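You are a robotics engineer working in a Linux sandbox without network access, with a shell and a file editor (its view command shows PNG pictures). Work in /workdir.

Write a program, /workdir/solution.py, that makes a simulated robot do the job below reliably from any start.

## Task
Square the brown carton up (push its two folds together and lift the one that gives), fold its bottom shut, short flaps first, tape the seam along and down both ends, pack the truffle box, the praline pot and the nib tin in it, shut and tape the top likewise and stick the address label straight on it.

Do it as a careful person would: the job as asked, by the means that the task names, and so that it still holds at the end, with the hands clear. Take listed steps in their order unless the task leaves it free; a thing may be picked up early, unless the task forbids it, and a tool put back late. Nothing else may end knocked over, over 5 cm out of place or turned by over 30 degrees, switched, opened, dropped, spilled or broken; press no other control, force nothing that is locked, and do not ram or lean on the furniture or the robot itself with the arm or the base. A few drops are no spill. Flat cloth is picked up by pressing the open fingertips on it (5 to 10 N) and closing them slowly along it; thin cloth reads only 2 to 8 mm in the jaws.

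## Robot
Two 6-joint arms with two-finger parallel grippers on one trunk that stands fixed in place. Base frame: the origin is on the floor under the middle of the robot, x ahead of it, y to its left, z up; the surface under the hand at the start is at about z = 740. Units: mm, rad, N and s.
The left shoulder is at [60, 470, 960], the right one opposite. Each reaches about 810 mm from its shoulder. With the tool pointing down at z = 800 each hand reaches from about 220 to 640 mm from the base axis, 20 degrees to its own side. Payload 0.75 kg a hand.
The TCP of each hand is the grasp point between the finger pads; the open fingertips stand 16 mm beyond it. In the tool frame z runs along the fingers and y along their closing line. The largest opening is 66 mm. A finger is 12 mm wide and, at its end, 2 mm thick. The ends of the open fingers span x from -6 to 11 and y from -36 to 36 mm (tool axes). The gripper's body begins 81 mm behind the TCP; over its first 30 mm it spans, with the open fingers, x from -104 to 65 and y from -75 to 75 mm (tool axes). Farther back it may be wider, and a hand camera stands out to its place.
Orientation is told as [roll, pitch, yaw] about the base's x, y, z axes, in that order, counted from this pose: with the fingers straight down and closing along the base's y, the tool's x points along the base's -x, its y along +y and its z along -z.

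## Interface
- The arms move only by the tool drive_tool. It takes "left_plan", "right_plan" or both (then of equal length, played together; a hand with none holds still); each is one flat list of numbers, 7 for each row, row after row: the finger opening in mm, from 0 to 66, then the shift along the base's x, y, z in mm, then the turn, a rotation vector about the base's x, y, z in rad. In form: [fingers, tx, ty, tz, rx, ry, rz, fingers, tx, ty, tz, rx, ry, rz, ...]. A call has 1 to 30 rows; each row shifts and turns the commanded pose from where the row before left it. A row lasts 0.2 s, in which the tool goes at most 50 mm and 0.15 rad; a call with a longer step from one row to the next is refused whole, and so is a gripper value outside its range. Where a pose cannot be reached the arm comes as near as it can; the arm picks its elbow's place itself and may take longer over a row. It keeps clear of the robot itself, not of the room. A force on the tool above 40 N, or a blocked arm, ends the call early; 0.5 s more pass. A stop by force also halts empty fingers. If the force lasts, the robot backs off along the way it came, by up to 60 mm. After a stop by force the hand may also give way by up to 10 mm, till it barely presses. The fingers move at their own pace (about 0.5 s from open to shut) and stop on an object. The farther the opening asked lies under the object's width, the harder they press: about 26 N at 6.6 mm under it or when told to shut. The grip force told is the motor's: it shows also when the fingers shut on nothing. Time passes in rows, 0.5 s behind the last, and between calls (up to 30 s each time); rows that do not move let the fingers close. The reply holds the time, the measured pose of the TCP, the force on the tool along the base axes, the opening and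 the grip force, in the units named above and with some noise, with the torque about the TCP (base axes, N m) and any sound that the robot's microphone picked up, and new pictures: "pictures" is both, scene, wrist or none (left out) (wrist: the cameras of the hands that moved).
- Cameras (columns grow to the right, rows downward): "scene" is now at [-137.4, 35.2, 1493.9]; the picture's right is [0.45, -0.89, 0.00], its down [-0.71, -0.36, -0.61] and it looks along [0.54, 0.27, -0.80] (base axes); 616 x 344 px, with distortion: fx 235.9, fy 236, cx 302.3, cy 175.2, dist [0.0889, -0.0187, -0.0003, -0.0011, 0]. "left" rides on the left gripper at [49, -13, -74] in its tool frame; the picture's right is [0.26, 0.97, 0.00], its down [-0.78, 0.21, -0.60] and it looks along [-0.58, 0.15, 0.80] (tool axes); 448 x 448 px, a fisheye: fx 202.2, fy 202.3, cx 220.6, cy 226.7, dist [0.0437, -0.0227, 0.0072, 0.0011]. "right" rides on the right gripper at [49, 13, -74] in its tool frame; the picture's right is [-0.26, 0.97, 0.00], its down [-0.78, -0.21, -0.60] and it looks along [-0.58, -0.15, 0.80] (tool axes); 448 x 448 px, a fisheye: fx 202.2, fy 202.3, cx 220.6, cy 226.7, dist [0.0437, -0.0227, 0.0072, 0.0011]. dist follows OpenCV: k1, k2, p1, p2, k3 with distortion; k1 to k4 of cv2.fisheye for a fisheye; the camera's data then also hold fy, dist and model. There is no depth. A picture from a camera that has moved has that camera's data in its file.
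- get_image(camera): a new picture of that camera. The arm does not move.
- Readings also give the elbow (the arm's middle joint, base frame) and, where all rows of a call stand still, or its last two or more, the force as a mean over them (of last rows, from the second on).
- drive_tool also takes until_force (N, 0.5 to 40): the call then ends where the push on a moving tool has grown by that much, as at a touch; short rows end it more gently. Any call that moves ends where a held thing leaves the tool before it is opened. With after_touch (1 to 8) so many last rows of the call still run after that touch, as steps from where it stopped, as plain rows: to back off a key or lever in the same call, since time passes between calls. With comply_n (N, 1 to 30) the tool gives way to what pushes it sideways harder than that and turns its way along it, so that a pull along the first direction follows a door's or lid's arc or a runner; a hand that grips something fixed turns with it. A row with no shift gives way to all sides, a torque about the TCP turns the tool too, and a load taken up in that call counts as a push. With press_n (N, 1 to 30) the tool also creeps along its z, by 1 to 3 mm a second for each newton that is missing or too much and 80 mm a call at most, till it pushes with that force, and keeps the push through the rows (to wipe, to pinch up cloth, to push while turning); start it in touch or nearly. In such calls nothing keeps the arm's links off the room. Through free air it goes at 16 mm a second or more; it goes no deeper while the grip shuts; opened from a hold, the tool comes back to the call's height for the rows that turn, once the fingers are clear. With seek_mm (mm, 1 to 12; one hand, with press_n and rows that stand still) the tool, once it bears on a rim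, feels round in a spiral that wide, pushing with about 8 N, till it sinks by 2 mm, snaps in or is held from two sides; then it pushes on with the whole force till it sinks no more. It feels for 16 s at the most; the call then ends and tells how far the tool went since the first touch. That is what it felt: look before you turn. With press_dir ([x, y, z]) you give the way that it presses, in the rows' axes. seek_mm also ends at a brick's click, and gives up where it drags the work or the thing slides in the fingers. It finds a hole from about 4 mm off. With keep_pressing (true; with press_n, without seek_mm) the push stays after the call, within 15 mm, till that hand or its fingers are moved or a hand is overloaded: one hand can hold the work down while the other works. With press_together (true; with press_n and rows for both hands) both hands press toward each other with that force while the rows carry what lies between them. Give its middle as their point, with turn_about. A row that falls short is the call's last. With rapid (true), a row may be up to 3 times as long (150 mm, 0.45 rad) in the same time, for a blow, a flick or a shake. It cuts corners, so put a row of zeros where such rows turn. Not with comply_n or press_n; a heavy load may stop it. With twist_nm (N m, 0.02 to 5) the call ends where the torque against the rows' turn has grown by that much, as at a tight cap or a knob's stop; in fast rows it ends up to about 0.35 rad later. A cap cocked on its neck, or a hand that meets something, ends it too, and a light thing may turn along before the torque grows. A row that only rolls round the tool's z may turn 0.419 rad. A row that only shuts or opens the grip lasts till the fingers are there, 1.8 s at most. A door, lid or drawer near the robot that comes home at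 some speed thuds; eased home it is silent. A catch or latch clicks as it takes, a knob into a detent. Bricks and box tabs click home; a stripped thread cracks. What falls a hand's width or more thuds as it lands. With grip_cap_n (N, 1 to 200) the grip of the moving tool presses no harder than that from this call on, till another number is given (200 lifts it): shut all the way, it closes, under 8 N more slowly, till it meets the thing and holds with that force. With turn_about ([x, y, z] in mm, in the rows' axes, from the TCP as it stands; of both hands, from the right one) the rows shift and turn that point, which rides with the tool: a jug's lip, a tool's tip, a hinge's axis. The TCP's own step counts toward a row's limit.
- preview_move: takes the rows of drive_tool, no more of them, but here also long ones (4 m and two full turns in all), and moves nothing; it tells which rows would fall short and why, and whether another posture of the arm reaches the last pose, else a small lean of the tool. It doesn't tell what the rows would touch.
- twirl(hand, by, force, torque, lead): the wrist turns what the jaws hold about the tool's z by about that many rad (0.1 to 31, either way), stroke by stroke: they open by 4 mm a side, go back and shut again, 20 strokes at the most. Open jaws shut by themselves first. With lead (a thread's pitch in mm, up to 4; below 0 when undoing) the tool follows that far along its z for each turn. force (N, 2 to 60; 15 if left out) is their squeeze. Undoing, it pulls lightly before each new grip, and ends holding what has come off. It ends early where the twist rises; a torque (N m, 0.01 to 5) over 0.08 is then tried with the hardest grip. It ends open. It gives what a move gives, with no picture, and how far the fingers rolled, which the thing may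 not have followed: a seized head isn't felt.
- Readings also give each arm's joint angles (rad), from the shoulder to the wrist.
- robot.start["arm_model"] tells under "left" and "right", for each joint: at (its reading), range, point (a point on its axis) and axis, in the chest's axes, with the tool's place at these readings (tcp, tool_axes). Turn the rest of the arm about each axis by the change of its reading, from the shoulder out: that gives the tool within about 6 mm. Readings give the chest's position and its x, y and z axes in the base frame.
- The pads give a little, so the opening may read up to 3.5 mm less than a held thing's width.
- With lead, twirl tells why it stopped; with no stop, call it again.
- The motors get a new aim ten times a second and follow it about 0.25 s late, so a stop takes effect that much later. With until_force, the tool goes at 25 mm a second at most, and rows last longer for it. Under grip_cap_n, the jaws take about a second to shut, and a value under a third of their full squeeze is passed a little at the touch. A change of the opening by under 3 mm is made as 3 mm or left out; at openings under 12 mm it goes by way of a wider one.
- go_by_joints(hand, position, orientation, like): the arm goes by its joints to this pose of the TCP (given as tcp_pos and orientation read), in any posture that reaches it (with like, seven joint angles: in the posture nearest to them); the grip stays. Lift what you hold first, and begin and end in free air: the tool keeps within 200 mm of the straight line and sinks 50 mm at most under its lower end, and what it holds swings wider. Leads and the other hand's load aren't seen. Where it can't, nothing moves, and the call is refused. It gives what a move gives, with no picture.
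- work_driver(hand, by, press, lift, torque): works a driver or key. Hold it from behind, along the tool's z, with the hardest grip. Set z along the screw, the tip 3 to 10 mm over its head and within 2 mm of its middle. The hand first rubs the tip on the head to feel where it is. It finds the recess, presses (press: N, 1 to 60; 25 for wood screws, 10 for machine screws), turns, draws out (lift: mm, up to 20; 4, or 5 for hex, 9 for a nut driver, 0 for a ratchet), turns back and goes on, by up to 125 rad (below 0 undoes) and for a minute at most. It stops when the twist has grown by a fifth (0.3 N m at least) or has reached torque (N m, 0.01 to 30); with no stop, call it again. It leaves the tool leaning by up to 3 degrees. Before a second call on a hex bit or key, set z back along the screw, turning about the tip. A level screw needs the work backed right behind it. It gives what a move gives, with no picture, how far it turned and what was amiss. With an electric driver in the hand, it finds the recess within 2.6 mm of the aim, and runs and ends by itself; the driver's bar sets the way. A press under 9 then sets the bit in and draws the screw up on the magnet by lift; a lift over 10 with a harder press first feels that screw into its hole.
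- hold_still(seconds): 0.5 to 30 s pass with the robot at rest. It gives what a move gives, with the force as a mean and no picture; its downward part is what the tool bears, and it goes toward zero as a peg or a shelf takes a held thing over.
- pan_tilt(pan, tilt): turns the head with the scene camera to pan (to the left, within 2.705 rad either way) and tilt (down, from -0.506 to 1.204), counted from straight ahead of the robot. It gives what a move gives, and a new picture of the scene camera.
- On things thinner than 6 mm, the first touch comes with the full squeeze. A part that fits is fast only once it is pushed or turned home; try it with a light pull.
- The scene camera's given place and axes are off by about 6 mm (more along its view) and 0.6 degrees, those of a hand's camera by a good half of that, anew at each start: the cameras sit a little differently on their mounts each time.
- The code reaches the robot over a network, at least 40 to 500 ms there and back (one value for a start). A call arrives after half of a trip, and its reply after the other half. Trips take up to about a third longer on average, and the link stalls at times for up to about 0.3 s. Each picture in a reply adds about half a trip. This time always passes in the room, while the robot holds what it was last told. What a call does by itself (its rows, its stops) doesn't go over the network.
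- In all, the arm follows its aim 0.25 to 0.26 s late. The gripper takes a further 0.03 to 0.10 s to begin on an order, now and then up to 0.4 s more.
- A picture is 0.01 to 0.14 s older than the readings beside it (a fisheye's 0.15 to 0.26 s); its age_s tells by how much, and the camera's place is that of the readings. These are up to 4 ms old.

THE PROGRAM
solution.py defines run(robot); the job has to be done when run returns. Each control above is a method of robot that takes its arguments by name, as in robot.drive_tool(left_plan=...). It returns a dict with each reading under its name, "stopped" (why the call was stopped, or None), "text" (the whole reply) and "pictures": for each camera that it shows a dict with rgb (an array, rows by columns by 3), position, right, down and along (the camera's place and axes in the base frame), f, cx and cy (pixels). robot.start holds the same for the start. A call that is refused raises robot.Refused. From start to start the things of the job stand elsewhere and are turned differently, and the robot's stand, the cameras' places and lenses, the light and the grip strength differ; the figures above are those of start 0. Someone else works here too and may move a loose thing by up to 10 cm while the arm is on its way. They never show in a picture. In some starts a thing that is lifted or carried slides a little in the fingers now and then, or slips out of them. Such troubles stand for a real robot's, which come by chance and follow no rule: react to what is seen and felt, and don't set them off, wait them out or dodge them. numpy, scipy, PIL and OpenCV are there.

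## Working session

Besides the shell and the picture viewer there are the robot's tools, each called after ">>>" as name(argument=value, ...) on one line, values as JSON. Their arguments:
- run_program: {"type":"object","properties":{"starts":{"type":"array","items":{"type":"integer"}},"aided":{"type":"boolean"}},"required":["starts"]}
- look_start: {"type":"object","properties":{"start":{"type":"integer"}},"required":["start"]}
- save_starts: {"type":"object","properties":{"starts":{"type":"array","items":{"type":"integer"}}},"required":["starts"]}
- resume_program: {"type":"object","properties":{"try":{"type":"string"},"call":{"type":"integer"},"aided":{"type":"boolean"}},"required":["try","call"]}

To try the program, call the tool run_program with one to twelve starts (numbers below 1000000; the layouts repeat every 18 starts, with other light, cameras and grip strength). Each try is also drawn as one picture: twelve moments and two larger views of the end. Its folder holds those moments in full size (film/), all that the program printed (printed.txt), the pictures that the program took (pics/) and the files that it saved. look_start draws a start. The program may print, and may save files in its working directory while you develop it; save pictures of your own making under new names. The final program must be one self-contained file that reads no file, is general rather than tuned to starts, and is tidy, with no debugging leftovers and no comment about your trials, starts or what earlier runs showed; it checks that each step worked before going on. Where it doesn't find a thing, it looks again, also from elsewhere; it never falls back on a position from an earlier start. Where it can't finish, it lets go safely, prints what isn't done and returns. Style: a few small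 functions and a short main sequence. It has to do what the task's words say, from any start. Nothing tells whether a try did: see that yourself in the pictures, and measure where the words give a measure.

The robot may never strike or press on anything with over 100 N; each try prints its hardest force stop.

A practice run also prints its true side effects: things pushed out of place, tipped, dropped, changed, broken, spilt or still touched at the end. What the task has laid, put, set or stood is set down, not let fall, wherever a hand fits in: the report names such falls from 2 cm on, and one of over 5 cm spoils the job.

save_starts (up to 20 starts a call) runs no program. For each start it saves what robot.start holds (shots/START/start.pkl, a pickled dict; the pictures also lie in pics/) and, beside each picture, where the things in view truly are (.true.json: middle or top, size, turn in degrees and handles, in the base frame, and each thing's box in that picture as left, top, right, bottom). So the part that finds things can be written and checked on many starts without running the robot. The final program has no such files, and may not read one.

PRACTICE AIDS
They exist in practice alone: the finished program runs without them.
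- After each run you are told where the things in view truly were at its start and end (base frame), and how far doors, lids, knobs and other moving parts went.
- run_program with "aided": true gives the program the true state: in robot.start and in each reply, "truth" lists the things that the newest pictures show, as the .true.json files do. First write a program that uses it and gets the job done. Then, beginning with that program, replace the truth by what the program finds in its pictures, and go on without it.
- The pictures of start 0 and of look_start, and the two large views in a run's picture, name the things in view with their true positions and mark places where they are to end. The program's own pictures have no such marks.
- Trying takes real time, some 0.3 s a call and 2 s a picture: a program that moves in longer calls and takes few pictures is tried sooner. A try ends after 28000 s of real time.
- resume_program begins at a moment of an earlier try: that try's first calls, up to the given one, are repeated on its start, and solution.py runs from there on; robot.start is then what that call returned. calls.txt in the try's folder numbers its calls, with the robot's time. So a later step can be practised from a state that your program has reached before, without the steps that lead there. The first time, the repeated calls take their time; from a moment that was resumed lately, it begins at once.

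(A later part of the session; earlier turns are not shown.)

```bash
cd /workdir && sed -n 1180,1694p solution.py
```

```text
    left, right, carton = cell.left, cell.right, cell.carton

    def on_left_flap(radius, angle, gap, force=0):
        return on_flap(carton, "left", radius, angle, gap, 44, 0, aside=-36, force=force)

    if carton.flaps["near", UPPER] > 25:
        return fold_long_flaps(cell)
    set_right(cell)
    fold_short_flaps(cell)
    left.move(on_left_flap(60, 30, 45))
    crease(cell, "right")
    come_to(cell, lambda: {right: on_long_flap(carton, "right", 0, 28, 60)})
    right.move(on_long_flap(carton, "right", 0, 12, 60), step=8)
    left.move(on_left_flap(40, 50, 10), step=8, hold=1)
    for angle in (65, 80, 90):
        left.move(on_left_flap(40, angle, 6, (angle - 50) / 8), step=4, trim=0.4)
    left.move(on_left_flap(36, 98, 5, 12), step=3, trim=0)
    left.bear_down(20)
    push_long_flaps(cell, [right], range(8, 90, 8), 60)
    right.move(on_flap(carton, "near", 64, 88, 6, 50, 0, 40, force=4), step=6, trim=0.4)
    right.move(on_flap(carton, "near", 64, 90, 4, 50, 0, 40, force=10), trim=0)
    right.bear_down(17)
    require(right.pose.p[2] > carton.top()[2] + 3, "the near long flap has not folded")
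    left.shift(Z * 12 + level(carton.place[2]) * 25, push=NO_PUSH, step=6, hold=0, trim=0)
    left.shift(Z * 50 + level(carton.place[2]) * 60, step=12, hold=0)
    carton.fold(("left", "near"), 88)
    come_to(cell, lambda: {left: on_long_flap(carton, "left", 0, 28)})
    left.move(on_long_flap(carton, "left", 0, 10), step=8)
    push_long_flaps(cell, [left], range(8, 90, 8))
    release_long_flaps(cell)


# ---------------------------------------------------------------- taping

GUN_WORK_PLACE = vec(500, -540, 25)  # within easy reach, and clear of the hand that turns the carton over


def handle_grasp(pitch, skew=0):
    """The tool's axes in the gun's, with the fingers across the handle and pointing `pitch` degrees towards the nose."""
    return yawed(skew) @ frame(X * np.sin(rad(pitch)) - Z * np.cos(rad(pitch)), -Y)


def turn_gun_over(cell, upturned):
    """Lifts the gun by its handle's end till it hangs, spins it half round and lets it down nose first."""
    right, gun = cell.right, cell.gun

    def at(ahead, up, roll=180):
        return Aim(gun.at(vec(ahead - 138, -17, 31 + up)), lean(gun.place[2], 20, roll))

    grasps = [Held(right, upturned, vec(-138, 17, 23), lean(0, tilt), 50) for tilt in (20, 5, -10)]
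    pick_up(cell, upturned, roomiest(grasps), cell.carton.rim, 200)
    right.holding, gun.place[:] = None, GUN_WORK_PLACE
    right.move(at(190, 300, 0), step=8)
    right.travel(at(190, 300), floor=TABLE)
    right.move([at(80, 265), at(20, 195), at(0, 0)], step=6, trim=0)
    right.grip(50)
    right.shift(Z * 80)


def take_gun(cell):
    """Once lifted, the gun swings till its handle rests against the hand, and the camera sees the red hub of its roll."""
    right, lying = cell.right, cell.gun
    if cell.retries and has_fallen_over(cell, lying, upturned := upturned_gun()):
        turn_gun_over(cell, upturned)
    grasps = [Held(right, lying, GUN_GRIP, handle_grasp(pitch, skew), 50) for skew in (0, -4, 4, -8, 8) for pitch in (44, 37, 30)]
    gun = pick_up(cell, lying, roomiest(grasps), cell.carton.rim, 200)
    if cell.gun_home is None:
        cell.gun_home = lying.place.copy()
    gun.R, gun.slack, gun.colour, gun.parts = handle_grasp(53), 0, "hub", [ring(GUN_ROLL + Z * 25.5, 37)]
    right.push_point = gun.in_tool(GUN_ROLL)
    right.shift(Z * 60, push=Z * 4, step=8, hold=3, trim=0)
    require(check_hold(cell, gun), "the tape gun does not sit in the hand as it should")
    return gun


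def gun_place(cell):
    """The gun goes back to where it was found once the top is shut."""
    return cell.gun_home if cell.carton.flaps["far", LOWER] > 45 else GUN_WORK_PLACE


def lay_gun_down(cell, gun):
    set_down(cell, gun, gun_place(cell), cell.carton.top()[2] + 50, leeway=20)


def tidy_gun(cell):
    """Sees that the gun lies where it belongs, and fetches it if it has fallen elsewhere."""
    if not cell.retries:
        cell.track(cell.gun)
    if cell.retries or (abs(cell.gun.place - gun_place(cell)) > 27).any():
        lay_gun_down(cell, take_gun(cell))
        cell.right.park()


def hold_down(cell, along, far, skew, opening):
    """The left fingertips come down on the long flaps and keep them and the carton in place."""
    spot, R = cell.carton.top(along, far), lean(cell.carton.place[2] + 180 + skew, 50)
    cell.left.move(tips(spot + Z * 38, R, opening), step=10, hold=1)
    cell.left.move([tips(spot + Z * up, R, push=-Z * force) for up, force in ((22, 2), (10, 5), (4, 9))], step=4, trim=0)


def run_tape(cell, gun):
    """Up the right wall, along the seam and down the left wall, steered by where the roller is seen to be."""
    left, right, carton = cell.left, cell.right, cell.carton
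    t = level(carton.place[2])
    steady = copy(gun)

    def aim(along, up, rake):
        return steady.aim(GUN_ROLLER, carton.top(along, 0, up), frame(np.cross(Z, t), -t) @ yawed(-rake))

    def roll(*way, against=NO_PUSH, force=0, gain=0.8, step=5, swing=0.05, hold=2):
        pressing = {"press_n": force, "press_dir": against.tolist()} if force else {}
        right.move([aim(*stop) for stop in way], step=step, swing=swing, hold=hold, trim=0, **pressing)
        check_hold(cell, gun)
        error = gun.at(GUN_ROLLER) - carton.top(way[-1][0], 0, way[-1][1])
        require(norm(error) < 45, "the tape gun has left its path")
        right.error[:3] = gain * (error - against * (against @ error))
        return way[-1][1] + error[2]

    right.travel(aim(-170, 25, 50), floor=carton.top()[2] + 60)
    require(check_hold(cell, gun), "the tape gun does not sit in the hand as it should")
    steady.slip = gun.slip.copy()
    roll((-164, 10, 50))
    roll((-149, -37, 52), step=15)
    roll((-132, -43, 52))
    roll((-128, -43, 52), against=t, force=4, hold=28)
    roll((-126, -12, 50), against=t, force=4, step=3)
    roll((-126, 14, 46), step=3, gain=1)
    roll((-104, 16, 0), swing=0.08)
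    roll((-102, 13, 0), against=-Z, force=2, hold=24)
    for along, rake in ((-70, -8), (-30, -12)):
        roll((along, 12, rake), against=-Z, force=1.5)
    left.shift(Z * 45 + t * 30, push=NO_PUSH, step=8, hold=0, trim=0)
    hold_down(cell, 60, 58, -45, 0)
    for along in (20, 70, 96):
        roll((along, 12, -12), against=-Z, force=1.5)
    roll((98, 32, -12), gain=1)
    roll((118, 18, -52), swing=0.08)
    roll((130, 14, -52), (131, -2, -52))
    roll((126, -2, -52), against=-t, force=4, hold=14)
    for up in (-10, -18, -25, -30, -34, -37, -40):
        if roll((126, up, -52), against=-t, force=4, step=3) < -38:
            break
    for along, rake in ((126, -42), (126, -34), (129, -26)):
        roll((along, -41, rake), against=t)
    for along, up in ((150, -35), (155, -25), (155, 40)):
        roll((along, up, -26), step=8, gain=1)
    right.travel(aim(-164, 100, 10), floor=carton.top()[2] + 110)
    left.shift(Z * 45, push=NO_PUSH, step=8, trim=0)
    left.park()


def is_taped(view, carton, spots):
    """Whether the (along, up) spots on the seam's line are warmer in colour than the card on both sides."""
    rgb = sample(view.rgb, view.project(np.array([[carton.top(along, far, up) for far in (0, -42, 42)] for along, up in spots])))
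    warmth = np.log(rgb[..., 0] / rgb[..., 2])
    return (warmth[:, 0] - warmth[:, 1:].min(1) > 0.2).all()


def check_tape(cell):
    carton = cell.carton
    cell.track(carton, flaps=LONG_FLAP.values())
    require(min(carton.flaps[wall, UPPER] for wall in WALLS) > 68, "the long flaps have come open")
    carton.fold(WALLS, 90)
    require(is_taped(cell.look("scene"), carton, grid(range(-95, 96, 10), [0])), "the tape does not cover the seam")
    for arm in cell.arms:
        side = HANDS[arm.hand]
        arm.travel(Aim(carton.top(-190 * side, 0, 30), lean(carton.place[2] + 97 - 97 * side, 40), 66), floor=carton.top()[2] + 30)
        taped = is_taped(cell.look(arm.hand), carton, grid([-114 * side], (-10, -20, -30)))
        arm.park()
        require(taped, f"the tape does not run down the {arm.hand} end")


def tape_seam(cell):
    left, carton = cell.left, cell.carton
    if cell.retries and manages(cell, check_tape, cell):
        return
    centre(cell)
    gun = take_gun(cell)
    come_to(cell, lambda: {left: tips(carton.top(8, 0, 60), lean(carton.place[2] + 180, 50), 66)})
    hold_down(cell, 8, 0, 0, 66)
    carton.fold(WALLS, 90)
    cell.track(carton)
    run_tape(cell, gun)
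    lay_gun_down(cell, gun)
    check_tape(cell)


# ---------------------------------------------------------------- carrying the carton between both hands

def between_hands(cell, p, yaw, tilt=82, roll=0, gap=0, force=9):
    """The left fingertips are a pivot on one end wall; the right ones press on the other and can roll the carton round."""
    t = level(yaw)
    spin, pivot = turn(-t * rad(roll)), lean(yaw + 184, 77, -55)
    driver = spin @ lean(yaw, tilt if roll < 90 else 180 - tilt, 180)
    return {cell.left: tips(p + t * (114 + gap) - spin @ Z * 11, pivot, 0, -t * force),
            cell.right: tips(p - t * (114 + gap + 6 * np.cos(rad(tilt))) - driver @ X * 2, driver, 50, t * force)}


def carry(cell, *stops, step=4, swing=0.03, trim=0, hold=1):
    poses = [between_hands(cell, *stop) for stop in stops]
    cell.move({arm: [pose[arm] for pose in poses] for arm in cell.arms}, step=step, swing=swing, trim=trim, hold=hold)


def clamp(cell, depth):
    """Presses on both end walls, `depth` under the top, and lifts the carton a little."""
    carton = cell.carton
    come_to(cell, lambda: between_hands(cell, carton.top(up=35 - depth), carton.place[2], gap=32, force=0))
    for gap, force in ((20, 0), (6, 0), (0, 0), (0, 4.5), (0, 9)):
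        stop = carton.top(up=gap * 0.7 - depth), carton.place[2], 82, 0, gap, force
        carry(cell, stop, step=3 + gap / 4, trim=0.8 * (gap > 0), hold=2)
    carry(cell, (carton.top(up=15 - depth), carton.place[2]), hold=0)


def unclamp(cell, place, height, roll):
    end = vec(*place[:2], TABLE + height)
    carry(cell, (end + Z * 20, place[2], 82, roll), (end, place[2], 82, roll))
    for force in (4.5, 0):
        carry(cell, (end, place[2], 82, roll, 0, force), hold=2)
    carry(cell, (end + Z * 10, place[2], 80, roll, 20, 0), step=6, swing=0.08)
    carry(cell, (end + Z * 150, place[2], 65, roll, 45, 0), step=20, swing=0.08)
    cell.carton.place[:] = place
    for arm in cell.arms:
        arm.park()


def centre(cell):
    """Brings the upturned carton back to its work place if it has wandered."""
    if cell.carton.flaps["far", LOWER] < 45 and astray(cell.carton) > 18:
        clamp(cell, 30)
        unclamp(cell, WORK_PLACE, 145, 0)
        cell.track(cell.carton)


def turn_over(cell):
    carton, high = cell.carton, vec(390, -155, 895)
    if carton.flaps["far", LOWER] > 45:
        return
    centre(cell)
    clamp(cell, 75)
    carry(cell, (high, 122, 90))
    carry(cell, *[(high, 122, 90, roll) for roll in range(20, 181, 20)], swing=0.12)
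    for wall in WALLS:
        carton.flaps[wall, LOWER][0], carton.flaps[wall, UPPER][0] = 90, 0
    unclamp(cell, vec(390, -168, 125, 90), 76, 180)
    cell.track(carton)


# ---------------------------------------------------------------- packing

# Where each thing goes, counted from the carton's middle, and how the right hand holds it to clear the flaps.
Slot = namedtuple("Slot", "along far heading tilt ahead squeeze top")
SLOTS = {"truffle box": Slot(-20, 0, -90, 28, 28, 12, "red"), "praline pot": Slot(33, 32, -90, 22, 0, 16, "gold"),
         "nib tin": Slot(33, -32, 80, 22, 0, 16, "steel")}


def best_grasp(arm, good, place, obstacles, tilts, aheads):
    """The roomiest grasp near the top of a thing, and its room. `ahead` counts from the middle, the way the fingers are tipped."""
    options = []
    for tilt, ahead, azimuth in grid(tilts, aheads, range(0, 360, 20 if good.round else 180)):
        grip = level(azimuth) * ahead + Z * (good.size[2] - (10 if good.round else 4))
        grasp = Held(arm, good, grip, lean(azimuth, tilt), min(66, 2 * good.size[1] + 13))
        room = min(30, grasp.ease(place, obstacles), grasp.ease(place, (), [90]))
        options.append((min(room, 15) + room / 4 - abs(ahead) / 9 - abs(tilt - 20) / 20, grasp, room))
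    return max(options, key=lambda option: option[0])[1:]


def packing_grasp(cell, good, place, obstacles):
    slot = SLOTS[good.name]
    return best_grasp(cell.right, good, place, obstacles, [slot.tilt], [slot.ahead])


def free_room(cell, good, place, obstacles):
    outline = good.bulk[-1] * FLAT @ yawed(place[2]).T + vec(*place[:2], TABLE)
    outline = np.vstack([outline * share + np.roll(outline, 4, 0) * (1 - share) for share in (0.25, 0.5, 0.75, 1)])
    return min(outline[:, 0].min() - cell.edge + 15, *[distance(thing, outline) for thing in obstacles])


def handover_place(cell, held, obstacles):
    """A free place where the left hand can leave a thing and the right hand can take it."""
    good, options = held.thing, [(-np.inf, None)]
    for place in grid(range(310, 560, 20), range(-20, 140, 20), [0] if good.round else range(0, 180, 15)):
        room = free_room(cell, good, place, obstacles) + 5
        room = min(room, packing_grasp(cell, good, place, obstacles)[1]) if room > 12 else 0
        for turned in place + grid([0], [0], range(0, 360, 30 if good.round else 180)) if room > 5 else ():
            options.append((min(room, held.ease(turned, obstacles, (0, 95))) - norm((turned - good.place)[:2]) / 100, turned))
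    room, place = max(options, key=lambda option: option[0])
    require(room > 0, f"there is no room to hand the {good.name} over")
    return place


def lift_clear(cell, held, obstacles):
    """Lifts a thing up and away from its neighbours."""
    good = held.thing
    away = max(np.vstack([0 * Z, ring(0 * Z, 20)]), key=lambda shift: min(15, free_room(cell, good, good.place + shift, obstacles)))
    way = [held.over(good.place, 8), held.over(good.place + away, 25), held.over(good.place + away, 90)]
    good.place += away
    held.arm.move(way, step=10)
    check_hold(cell, held)


def hand_over(cell, held, obstacles):
    set_down(cell, held, handover_place(cell, held, obstacles), 830, hover=95)
    held.arm.park(floor=cell.carton.rim)
    cell.track(held.thing)


def stand_up(cell, good, lying):
    """Takes a toppled thing from its top's side, so that a quarter turn stands it on its base."""
    obstacles, grip = neighbours(cell, good), vec(good.size[2] / 5, 0, 2 * good.size[0] - 25)
    grasps = [Held(arm, lying, grip, turn(X * rad(aside)) @ lean(180, tilt, roll), 66)
              for aside in (0, -20, 20) for arm in cell.arms
              for tilt, roll in ((45, 0), (45, 180), (35, 0), (33, 180), (55, 0), (22, 180))]
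    held = pick_up(cell, lying, roomiest(grasps, obstacles), cell.carton.rim, 16)
    lift_clear(cell, held, obstacles)
    good.place[:2] = lying.place[:2]
    held.arm.holding = Held(held.arm, good, (grip - Z * good.size[0]) @ ON_SIDE + Z * good.size[2] / 2, ON_SIDE.T @ held.R, 66)
    hand_over(cell, held.arm.holding, obstacles)


def stow(cell, good):
    """The right hand stands a thing in the carton. If need be, either hand first moves it to where that one can take it."""
    carton, slot, obstacles = cell.carton, SLOTS[good.name], neighbours(cell, good)

    def any_grasp(arm):
        return best_grasp(arm, good, good.place, obstacles, range(0, 49, 12), [0] if good.round else (0, -22, 22, -45, 45))

    def right_grasp():
        grasp, room = packing_grasp(cell, good, good.place, obstacles)
        require(room > 0, f"the {good.name} is out of the right hand's reach")
        return grasp

    if packing_grasp(cell, good, good.place, obstacles)[1] < 12:
        mover = max(cell.arms, key=lambda arm: min(4, any_grasp(arm)[1]))
        held = pick_up(cell, good, lambda: any_grasp(mover)[0], carton.rim, slot.squeeze)
        lift_clear(cell, held, obstacles)
        hand_over(cell, held, obstacles)
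    held = pick_up(cell, good, right_grasp, carton.rim, slot.squeeze)
    lift_clear(cell, held, obstacles)
    cell.track(carton)
    place = vec(*carton.top(slot.along, slot.far)[:2], carton.place[2] + slot.heading - heading(held.R[:, 2]))
    set_down(cell, held, place, carton.rim - 5, hover=195, height=8)


def is_packed(cell, good):
    """Whether the right hand's camera sees the thing's top at its slot in the carton."""
    right, carton, slot = cell.right, cell.carton, SLOTS[good.name]
    right.travel(Aim(carton.top(slot.along, slot.far, 165), lean(carton.place[2] + slot.heading, slot.tilt), 66), carton.rim)
    spots = carton.top(slot.along, slot.far, -35) + grid(range(-30, 31, 6), range(-30, 31, 6), [0]) @ carton.pose[1].T
    view = cell.look("right")
    right.park(floor=carton.rim)
    return view.shows(slot.top, spots[:, None] + ring(0 * Z, 6)).max() > 0.6


def pack_next(cell):
    """A thing that has slipped out of the fingers is taken up again, unless it has landed in the carton."""
    good = cell.goods[0]
    cell.track(cell.carton)
    if not (cell.retries and is_packed(cell, good)):
        for thing in cell.goods[1:]:
            manages(cell, cell.track, thing)
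        if cell.retries and has_fallen_over(cell, good, lying := toppled(good)):
            stand_up(cell, good, lying)
        cell.track(good)
        require_on_table(cell, good)
        stow(cell, good)
        require(is_packed(cell, good), f"the {good.name} is not in the carton")
    cell.goods.remove(good)


# ---------------------------------------------------------------- the label

Pinch = namedtuple("Pinch", "skew roll")


def on_label(pinch, point, yaw, tilt, opening=None):
    """The fingers lie above and below a label that points towards `yaw`, and come from `pinch.skew` degrees aside."""
    return Aim(point, yawed(yaw) @ turn(Y * rad(90 - tilt)) @ lean(pinch.skew, 90, pinch.roll), opening)


def laying(carton, pinch, along, up, tilt):
    return on_label(pinch, carton.top(along, 30, up), carton.place[2] + 180, tilt)


def take_label(cell):
    """Pinches the label where it overhangs its feeder and draws it off. Returns the pinch."""
    left, label, carton = cell.left, cell.label, cell.carton

    def taking(pinch, back, up=0, away=0):
        point = label.at(vec(-55 - away, 0, 77 + up) - level(pinch.skew) * back)
        return on_label(pinch, point, label.place[2], 72, 24 * (away == 0))

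    def room(pinch):
        return min(10, *[left.ease(taking(pinch, *stop), [carton]) for stop in ((0,), (50,), (0, 12, 45), (0, 50, 90))],
                   *[left.ease(laying(carton, pinch, *stop)) for stop in ((60, 125, 72), (55, 13, 64), (100, 90, 64))])

    cell.track(carton)
    cell.track(label)
    pinch = max([Pinch(skew, roll) for skew in sorted(range(-45, 31, 5), key=abs) for roll in (90, -90)], key=room)
    left.travel(taking(pinch, 50, 25), floor=880)
    require(cell.track(label) < 15, "the label has moved")
    fit(cell.look("left"), label)
    left.move(taking(pinch, 26), step=10)
    left.move(taking(pinch, 0), step=5)
    left.grip(0, grip_cap_n=200)
    left.move([taking(pinch, 0, up, away) for up, away in ((4, 15), (12, 45), (50, 90))], step=5, trim=0)
    left.shift(Z * 60, step=10)
    require(cell.look("scene").shows("white", label.at(label.patches["white"])) < 0.5, "the label is still on its feeder")
    cell.label_taken = True
    return pinch


def lay_label(cell):
    """The left hand lowers the label till its drooping end lies on the far long flap; the right one presses it on."""
    left, right, carton = cell.left, cell.right, cell.carton

    def press(along, up, force=0):
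        return tips(carton.top(along, 30, up), lean(carton.place[2], 28), 44, -Z * force)

    pinch = take_label(cell)
    cell.track(carton)
    left.travel(laying(carton, pinch, 60, 125, 72), floor=975)
    come_to(cell, lambda: {right: press(-80, 70)})
    left.move(laying(carton, pinch, 44, 80, 72))
    for stop in ((44, 62, 72), (46, 48, 72), (52, 32, 70), (55, 20, 66), (55, 13, 64)):
        left.move(laying(carton, pinch, *stop), step=5)
    for along in (-44, -15, 15, 45):
        right.move(press(along, 14), step=8)
        right.move(press(along, 4, 7), step=3, hold=3, trim=0)
        right.move(press(along, 16), step=4, hold=0, trim=0)
        if along == -15:
            left.grip(10)
            left.move([laying(carton, pinch, *stop) for stop in ((70, 18, 64), (100, 30, 64))], step=4, trim=0)
            left.shift(Z * 60)
            left.park(floor=900)
    right.park(floor=900)


def stick_label(cell):
    carton, stuck = cell.carton, address_label(100)
    if not cell.label_taken:
        lay_label(cell)
    cell.track(carton)
    stuck.place[:] = *carton.top(0, 30)[:2], carton.place[2]
    del stuck.patches["dark"]
    require(fit(cell.look("scene"), stuck) > 0.4, "the label does not lie flat on the carton")
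    require(abs(stuck.place[2] - carton.place[2]) < 6, "the label is not straight")


# ---------------------------------------------------------------- the job

STEPS = [("finding the carton", survey), ("calibrating the arms", calibrate), ("squaring the carton up", square_up),
         ("standing it bottom up", stand_on_end), ("folding the bottom", fold_bottom), ("taping the bottom", tape_seam),
         ("laying the tape gun aside", tidy_gun), ("turning the carton over", turn_over), ("packing the truffle box", pack_next),
         ("packing the praline pot", pack_next), ("packing the nib tin", pack_next), ("folding the top", fold_top),
         ("taping the top", tape_seam), ("sticking the label on", stick_label), ("putting the tape gun back", tidy_gun)]


def manages(cell, action, *arguments, **options):
    with suppress(Trouble, ValueError, cell.robot.Refused):
        action(*arguments, **options)
        return True
    return False


def stand_back(cell):
    """Takes the free hands out of the way and puts back what is held. Returns whether both hands are empty."""
    for arm in sorted(cell.arms[::-1], key=lambda arm: arm.holding is not None):
        arm.error[:3] = (arm.pose.p - arm.goal.p) * (arm.loaded or not arm.push.any())
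        for above in (0, 40, 80):
            if arm.loaded:
                manages(cell, set_down, cell, arm.holding, arm.holding.thing.place, cell.carton.rim + above, leeway=20)
        if arm.loaded:
            return False
        arm.holding, arm.push_point = None, 0 * Z
        manages(cell, arm.move, arm.pose._replace(opening=min(66, arm.width + 30), push=NO_PUSH), trim=0, grip_cap_n=200)
        manages(cell, arm.park, floor=cell.carton.rim)
    return True


def take_stock(cell):
    """Measures the carton afresh, whatever its corners and its flaps have done."""
    carton, view = cell.carton, cell.look("scene")
    options = [(fit(view, carton) + 0.1, carton)]
    lying = [(corner, 0, 0, 0) for corner in range(2, 103, 20)]
    standing = [(90, 0, 0, 0), (90, 70, 0, 0), (90, 88, 52, 0), (90, 88, 52, 52), (90, 90, 90, 90)]
    for corner, short, near, far in standing if carton.standing else lying:
        guess = deepcopy(carton)
        guess.place[3], guess.spread[3] = corner, 10 * (corner > 2)
        for wall, angle in zip(WALLS, (short, short, near, far)):
            guess.fold([wall], angle)
        options.append((search(view, guess, around(carton.place), carton.yaws), guess))
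    cell.carton = max(options, key=lambda option: option[0])[1]


def attempt(cell, name, step):
    cell.retries = 0
    while True:
        try:
            if cell.retries:
                take_stock(cell)
            step(cell)
            return True
        except (Trouble, ValueError, cell.robot.Refused) as trouble:
            print(f"Trouble with {name}: {trouble}.")
            cell.retries += 1
            if not stand_back(cell) or cell.retries > 3:
                return False


def run(robot):
    cell = Cell(robot)
    for number, (name, step) in enumerate(STEPS):
        if not attempt(cell, name, step):
            print("Not done: " + ", ".join(name for name, _ in STEPS[number:]) + ".")
            return
```

```bash
cd /workdir && ls runs | tail -20; cat dev/ctx.sh
```

```text
100_start131
101_start122
102_start122
103_start122
104_start132
104_start133
104_start134
104_start135
104_start136
104_start137
104_start138
104_start139
104_start140
104_start141
104_start142
104_start143
105_start132
105_start135
105_start138
105_start139
#!/bin/bash
# ctx.sh run_dir pattern before after : log lines round the first match, without tracebacks
grep -v "^    [~a-zA-Z^]\|^  File\|^$\|^Traceback" /workdir/runs/$1/log.txt | grep -v "heard: rip" | grep -m${M:-1} -B${3:-6} -A${4:-6} -E "$2" | cut -c1-${W:-135}
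```

```bash
cd /workdir && cat runs/104_start138/printed.txt; cat runs/104_start132/printed.txt; ls runs/104_start138; wc -l runs/104_start138/calls.txt; tail -5 runs/104_start138/calls.txt | cut -c1-300
```

```text
Trouble with taping the top: the tape gun has left its path.
Trouble with squaring the carton up: stopped in row 4 (left hand): the force on the tool passed its limit at 40 N (the readings are from after the stop); the commanded pose is now the measured one.
calls.txt
film
film.png
pics
printed.txt
solution.py
711 runs/104_start138/calls.txt
707 1513.3 s drive_tool
708 1518.5 s drive_tool
709 1518.6 s get_image
710 1520.1 s get_image
711 1520.4 s get_image
```

```bash
cd /workdir && grep -n -i -E "stop|force" runs/104_start138/calls.txt | head; cat dev/pic.py; ls runs/104_start138/pics | tail -150 | tr '\n' ' '; sed -n 560,660p runs/104_start138/calls.txt | tr '\n' ';'
```

```text
import sys,pickle,cv2,numpy as np
# pic.py RUN out scale crop(x0,y0,x1,y1|-) calls...
L=pickle.load(open('runs/%s/log.pkl'%sys.argv[1],'rb'));sc=float(sys.argv[3]);ims=[]
for n in map(int,sys.argv[5:]):
    for e in L:
        if e.get('n')==n:
            for c,p in e['pictures'].items():
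                im=cv2.imdecode(np.frombuffer(p['rgb'],np.uint8),1)[...,::-1]
                if sys.argv[4]!='-' and c=='scene': a=list(map(int,sys.argv[4].split(',')));im=im[a[1]:a[3],a[0]:a[2]]
                k=sc if c=='scene' else 1
                im=cv2.resize(im,None,fx=k,fy=k,interpolation=cv2.INTER_CUBIC);cv2.putText(im,'%d %s'%(n,c),(3,14),0,.5,(0,255,255),1);ims.append(im)
H=max(i.shape[0] for i in ims);W=max(i.shape[1] for i in ims);ims=[cv2.copyMakeBorder(i,0,H-i.shape[0],0,W-i.shape[1],0) for i in ims];cols=min(3,len(ims))
while len(ims)%cols: ims.append(np.zeros_like(ims[0]))
cv2.imwrite(sys.argv[2],np.vstack([np.hstack(ims[i:i+cols]) for i in range(0,len(ims),cols)]))
532_scene.json 532_scene.png 549_scene.json 549_scene.png 551_right.json 551_right.png 553_right.json 553_right.png 558_right.json 558_right.png 560_scene.json 560_scene.png 563_scene.json 563_scene.png 566_right.json 566_right.png 568_right.json 568_right.png 570_right.json 570_right.png 572_right.json 572_right.png 574_right.json 574_right.png 576_right.json 576_right.png 578_right.json 578_right.png 581_right.json 581_right.png 583_right.json 583_right.png 585_right.json 585_right.png 587_right.json 587_right.png 593_right.json 593_right.png 602_scene.json 602_scene.png 603_scene.json 603_scene.png 604_scene.json 604_scene.png 605_scene.json 605_scene.png 607_right.json 607_right.png 610_right.json 610_right.png 612_right.json 612_right.png 617_right.json 617_right.png 619_scene.json 619_scene.png 622_scene.json 622_scene.png 625_right.json 625_right.png 627_right.json 627_right.png 629_right.json 629_right.png 631_right.json 631_right.png 633_right.json 633_right.png 635_right.json 635_right.png 637_right.json 637_right.png 640_right.json 640_right.png 642_right.json 642_right.png 644_right.json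 644_right.png 646_right.json 646_right.png 651_right.json 651_right.png 654_right.json 654_right.png 656_right.json 656_right.png 658_right.json 658_right.png 661_right.json 661_right.png 663_right.json 663_right.png 665_right.json 665_right.png 667_right.json 667_right.png 669_right.json 669_right.png 671_right.json 671_right.png 673_right.json 673_right.png 675_right.json 675_right.png 677_right.json 677_right.png 679_right.json 679_right.png 681_right.json 681_right.png 683_right.json 683_right.png 685_right.json 685_right.png 687_right.json 687_right.png 689_right.json 689_right.png 691_right.json 691_right.png 699_right.json 699_right.png 706_scene.json 706_scene.png 707_scene.json 707_scene.png 709_left.json 709_left.png 713_right.json 713_right.png 715_scene.json 715_scene.png 716_scene.json 716_scene.png 718_scene.json 718_scene.png 719_left.json 719_left.png 725_scene.json 725_scene.png 726_scene.json 726_scene.png 729_scene.json 729_scene.png 753_scene.json 753_scene.png 754_scene.json 754_scene.png 755_scene.json 755_scene.png 560 1205.2 s get_image;561 1213.0 s get_image;562 1213.3 s get_image;563 1213.6 s get_image;564 1220.5 s drive_tool;565 1220.6 s get_image;566 1226.5 s drive_tool;567 1231.7 s drive_tool;568 1231.8 s get_image;569 1234.0 s drive_tool;570 1234.2 s get_image;571 1236.1 s drive_tool;572 1238.4 s drive_tool;573 1240.7 s drive_tool;574 1243.6 s drive_tool;575 1243.8 s get_image;576 1247.0 s drive_tool;577 1247.2 s get_image;578 1249.9 s drive_tool;579 1253.0 s drive_tool;580 1253.2 s get_image;581 1260.0 s drive_tool;582 1262.1 s drive_tool;583 1262.3 s get_image;584 1264.4 s drive_tool;585 1264.5 s get_image;586 1266.6 s drive_tool;587 1266.8 s get_image;588 1268.8 s drive_tool;589 1269.0 s get_image;590 1275.6 s drive_tool;591 1275.8 s get_image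;592 1279.6 s drive_tool;593 1279.8 s get_image;594 1283.6 s drive_tool;595 1283.8 s get_image;596 1290.6 s drive_tool;597 1292.5 s drive_tool;598 1292.7 s get_image;599 1298.5 s drive_tool;600 1298.7 s get_image;601 1302.3 s drive_tool;602 1302.5 s get_image;603 1305.9 s drive_tool;604 1306.1 s get_image;605 1308.3 s drive_tool;606 1311.5 s drive_tool;607 1314.8 s drive_tool;608 1318.1 s drive_tool;609 1318.3 s get_image;610 1321.7 s drive_tool;611 1321.9 s get_image;612 1324.3 s drive_tool;613 1324.5 s get_image;614 1326.7 s drive_tool;615 1326.9 s get_image;616 1333.8 s drive_tool;617 1335.0 s drive_tool;618 1335.2 s get_image;619 1337.9 s drive_tool;620 1338.1 s get_image;621 1342.1 s drive_tool;622 1342.2 s get_image;623 1344.1 s drive_tool;624 1344.3 s get_image;625 1346.1 s drive_tool;626 1346.2 s get_image;627 1348.1 s drive_tool;628 1348.3 s get_image;629 1349.9 s drive_tool;630 1350.1 s get_image;631 1351.7 s drive_tool;632 1351.9 s get_image;633 1353.5 s drive_tool;634 1353.8 s get_image;635 1355.2 s drive_tool;636 1355.4 s get_image;637 1358.0 s drive_tool;638 1358.2 s get_image;639 1360.6 s drive_tool;640 1360.8 s get_image;641 1363.1 s drive_tool;642 1363.3 s get_image;643 1365.1 s drive_tool;644 1365.4 s get_image;645 1367.0 s drive_tool;646 1367.2 s get_image;647 1370.2 s drive_tool;648 1370.4 s get_image;649 1377.2 s drive_tool;650 1378.7 s drive_tool;651 1381.0 s drive_tool;652 1386.3 s drive_tool;653 1393.1 s drive_tool;654 1394.9 s drive_tool;655 1395.1 s get_image;656 1396.9 s drive_tool;657 1399.2 s drive_tool;658 1401.1 s drive_tool;659 1402.8 s drive_tool;660 1405.4 s drive_tool;
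```

```bash
cd /workdir && python3 - <<'E'
import cv2,numpy as np,glob
r='runs/104_start138/pics/'
ims=[]
for n in (560,563,576,578,581,583,585,587,593,602,605,619,622,691,699,706):
    f=glob.glob(r+'%03d_*.png'%n)[0];im=cv2.imread(f)
    if 'scene' in f: im=cv2.resize(im[60:284,220:444],(336,336),interpolation=cv2.INTER_CUBIC)
    else: im=cv2.resize(im,(336,336))
    cv2.putText(im,str(n),(3,14),0,.5,(0,255,255),1);ims.append(im)
cv2.imwrite('/tmp/a.png',np.vstack([np.hstack(ims[i:i+4]) for i in range(0,16,4)]))
E
```

```text
(no output)
```

View /tmp/a.png

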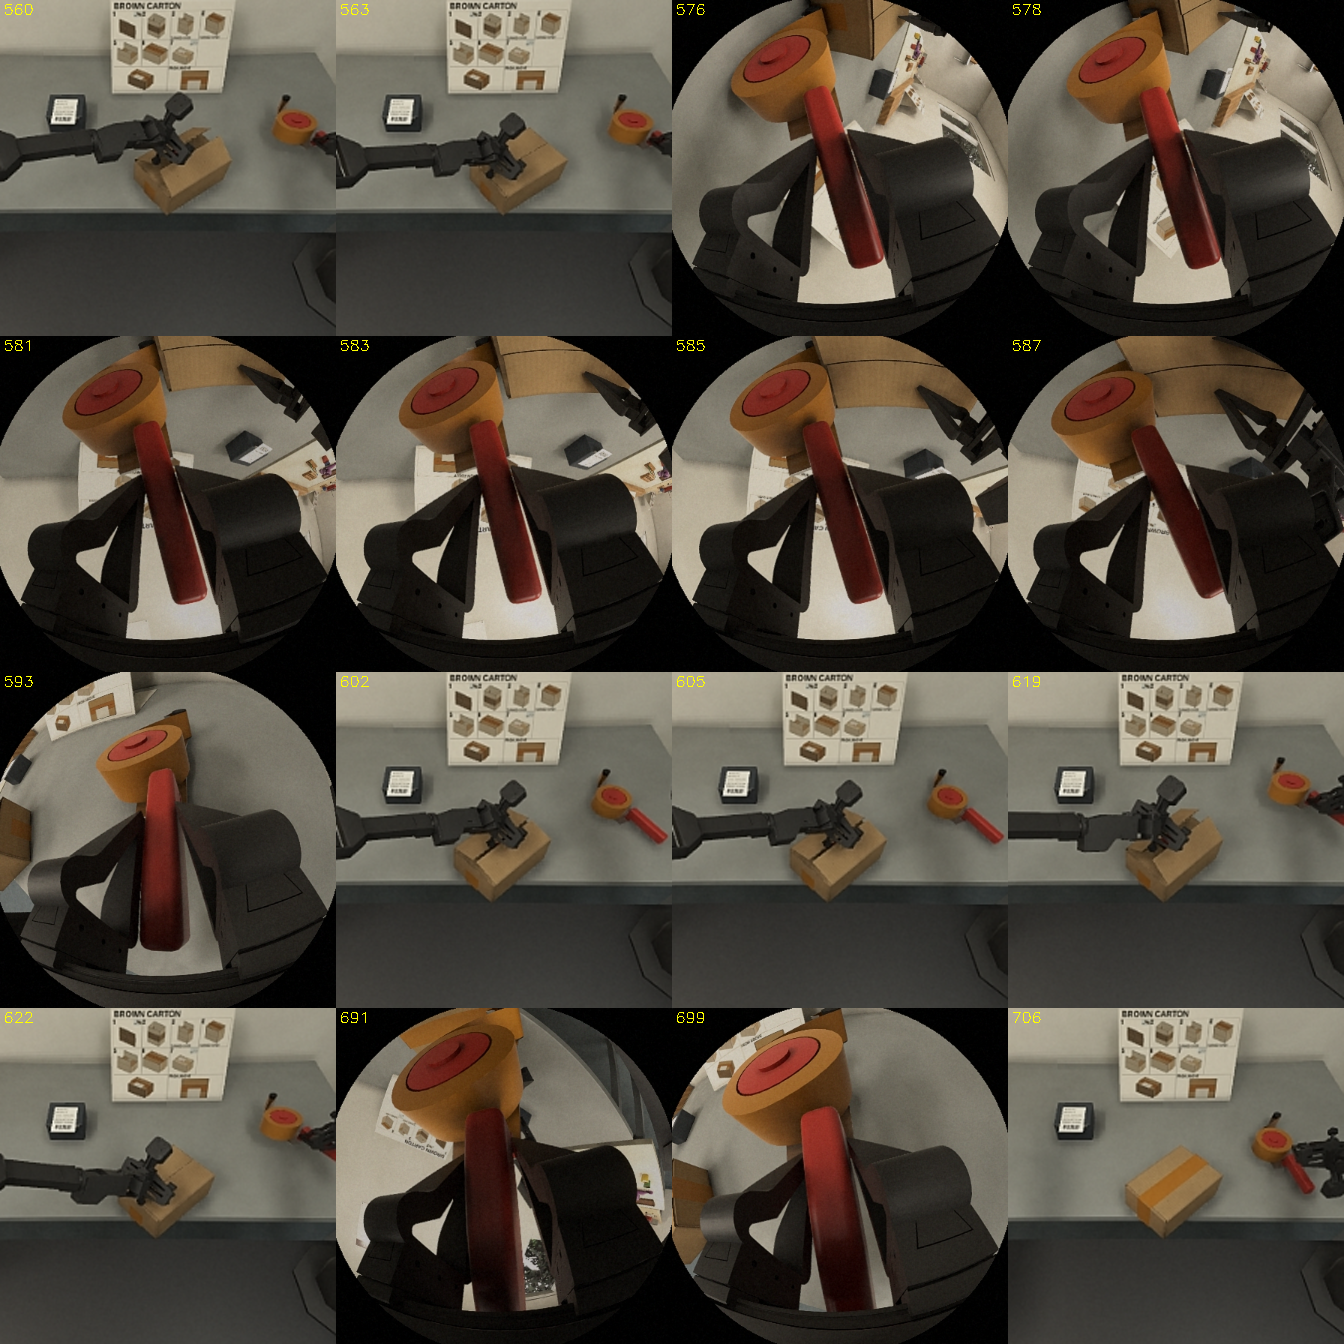

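```bash
cd /workdir && python3 - <<'E'
import cv2,numpy as np,glob,json
r='runs/104_start138/pics/'
ims=[]
for n in (553,558,566,568,570,572,574,576):
    f=glob.glob(r+'%03d_*.png'%n)[0];im=cv2.imread(f)
    if 'scene' in f: im=cv2.resize(im[60:284,220:444],(336,336),interpolation=cv2.INTER_CUBIC)
    else: im=cv2.resize(im,(336,336))
    cv2.putText(im,str(n),(3,14),0,.5,(0,255,255),1);ims.append(im)
cv2.imwrite('/tmp/a.png',np.vstack([np.hstack(ims[i:i+4]) for i in range(0,8,4)]))
E
sed -n 538,566p runs/104_start138/calls.txt | tr '\n' ';'; ls runs/104_start138/film
```

```text
538 1158.4 s drive_tool;539 1160.0 s drive_tool;540 1160.2 s get_image;541 1166.2 s drive_tool;542 1166.3 s get_image;543 1170.1 s drive_tool;544 1170.3 s get_image;545 1173.8 s drive_tool;546 1174.0 s get_image;547 1175.5 s drive_tool;548 1177.1 s drive_tool;549 1183.8 s drive_tool;550 1186.9 s drive_tool;551 1187.1 s get_image;552 1188.4 s drive_tool;553 1190.7 s drive_tool;554 1192.6 s drive_tool;555 1194.3 s drive_tool;556 1196.0 s drive_tool;557 1198.5 s drive_tool;558 1199.8 s drive_tool;559 1204.9 s drive_tool;560 1205.2 s get_image;561 1213.0 s get_image;562 1213.3 s get_image;563 1213.6 s get_image;564 1220.5 s drive_tool;565 1220.6 s get_image;566 1226.5 s drive_tool;00_0s.png
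01_159s.png
02_374s.png
03_658s.png
04_792s.png
05_960s.png
06_1120s.png
07_1247s.png
08_1408s.png
09_1441s.png
10_1466s.png
11_1521s.png
```

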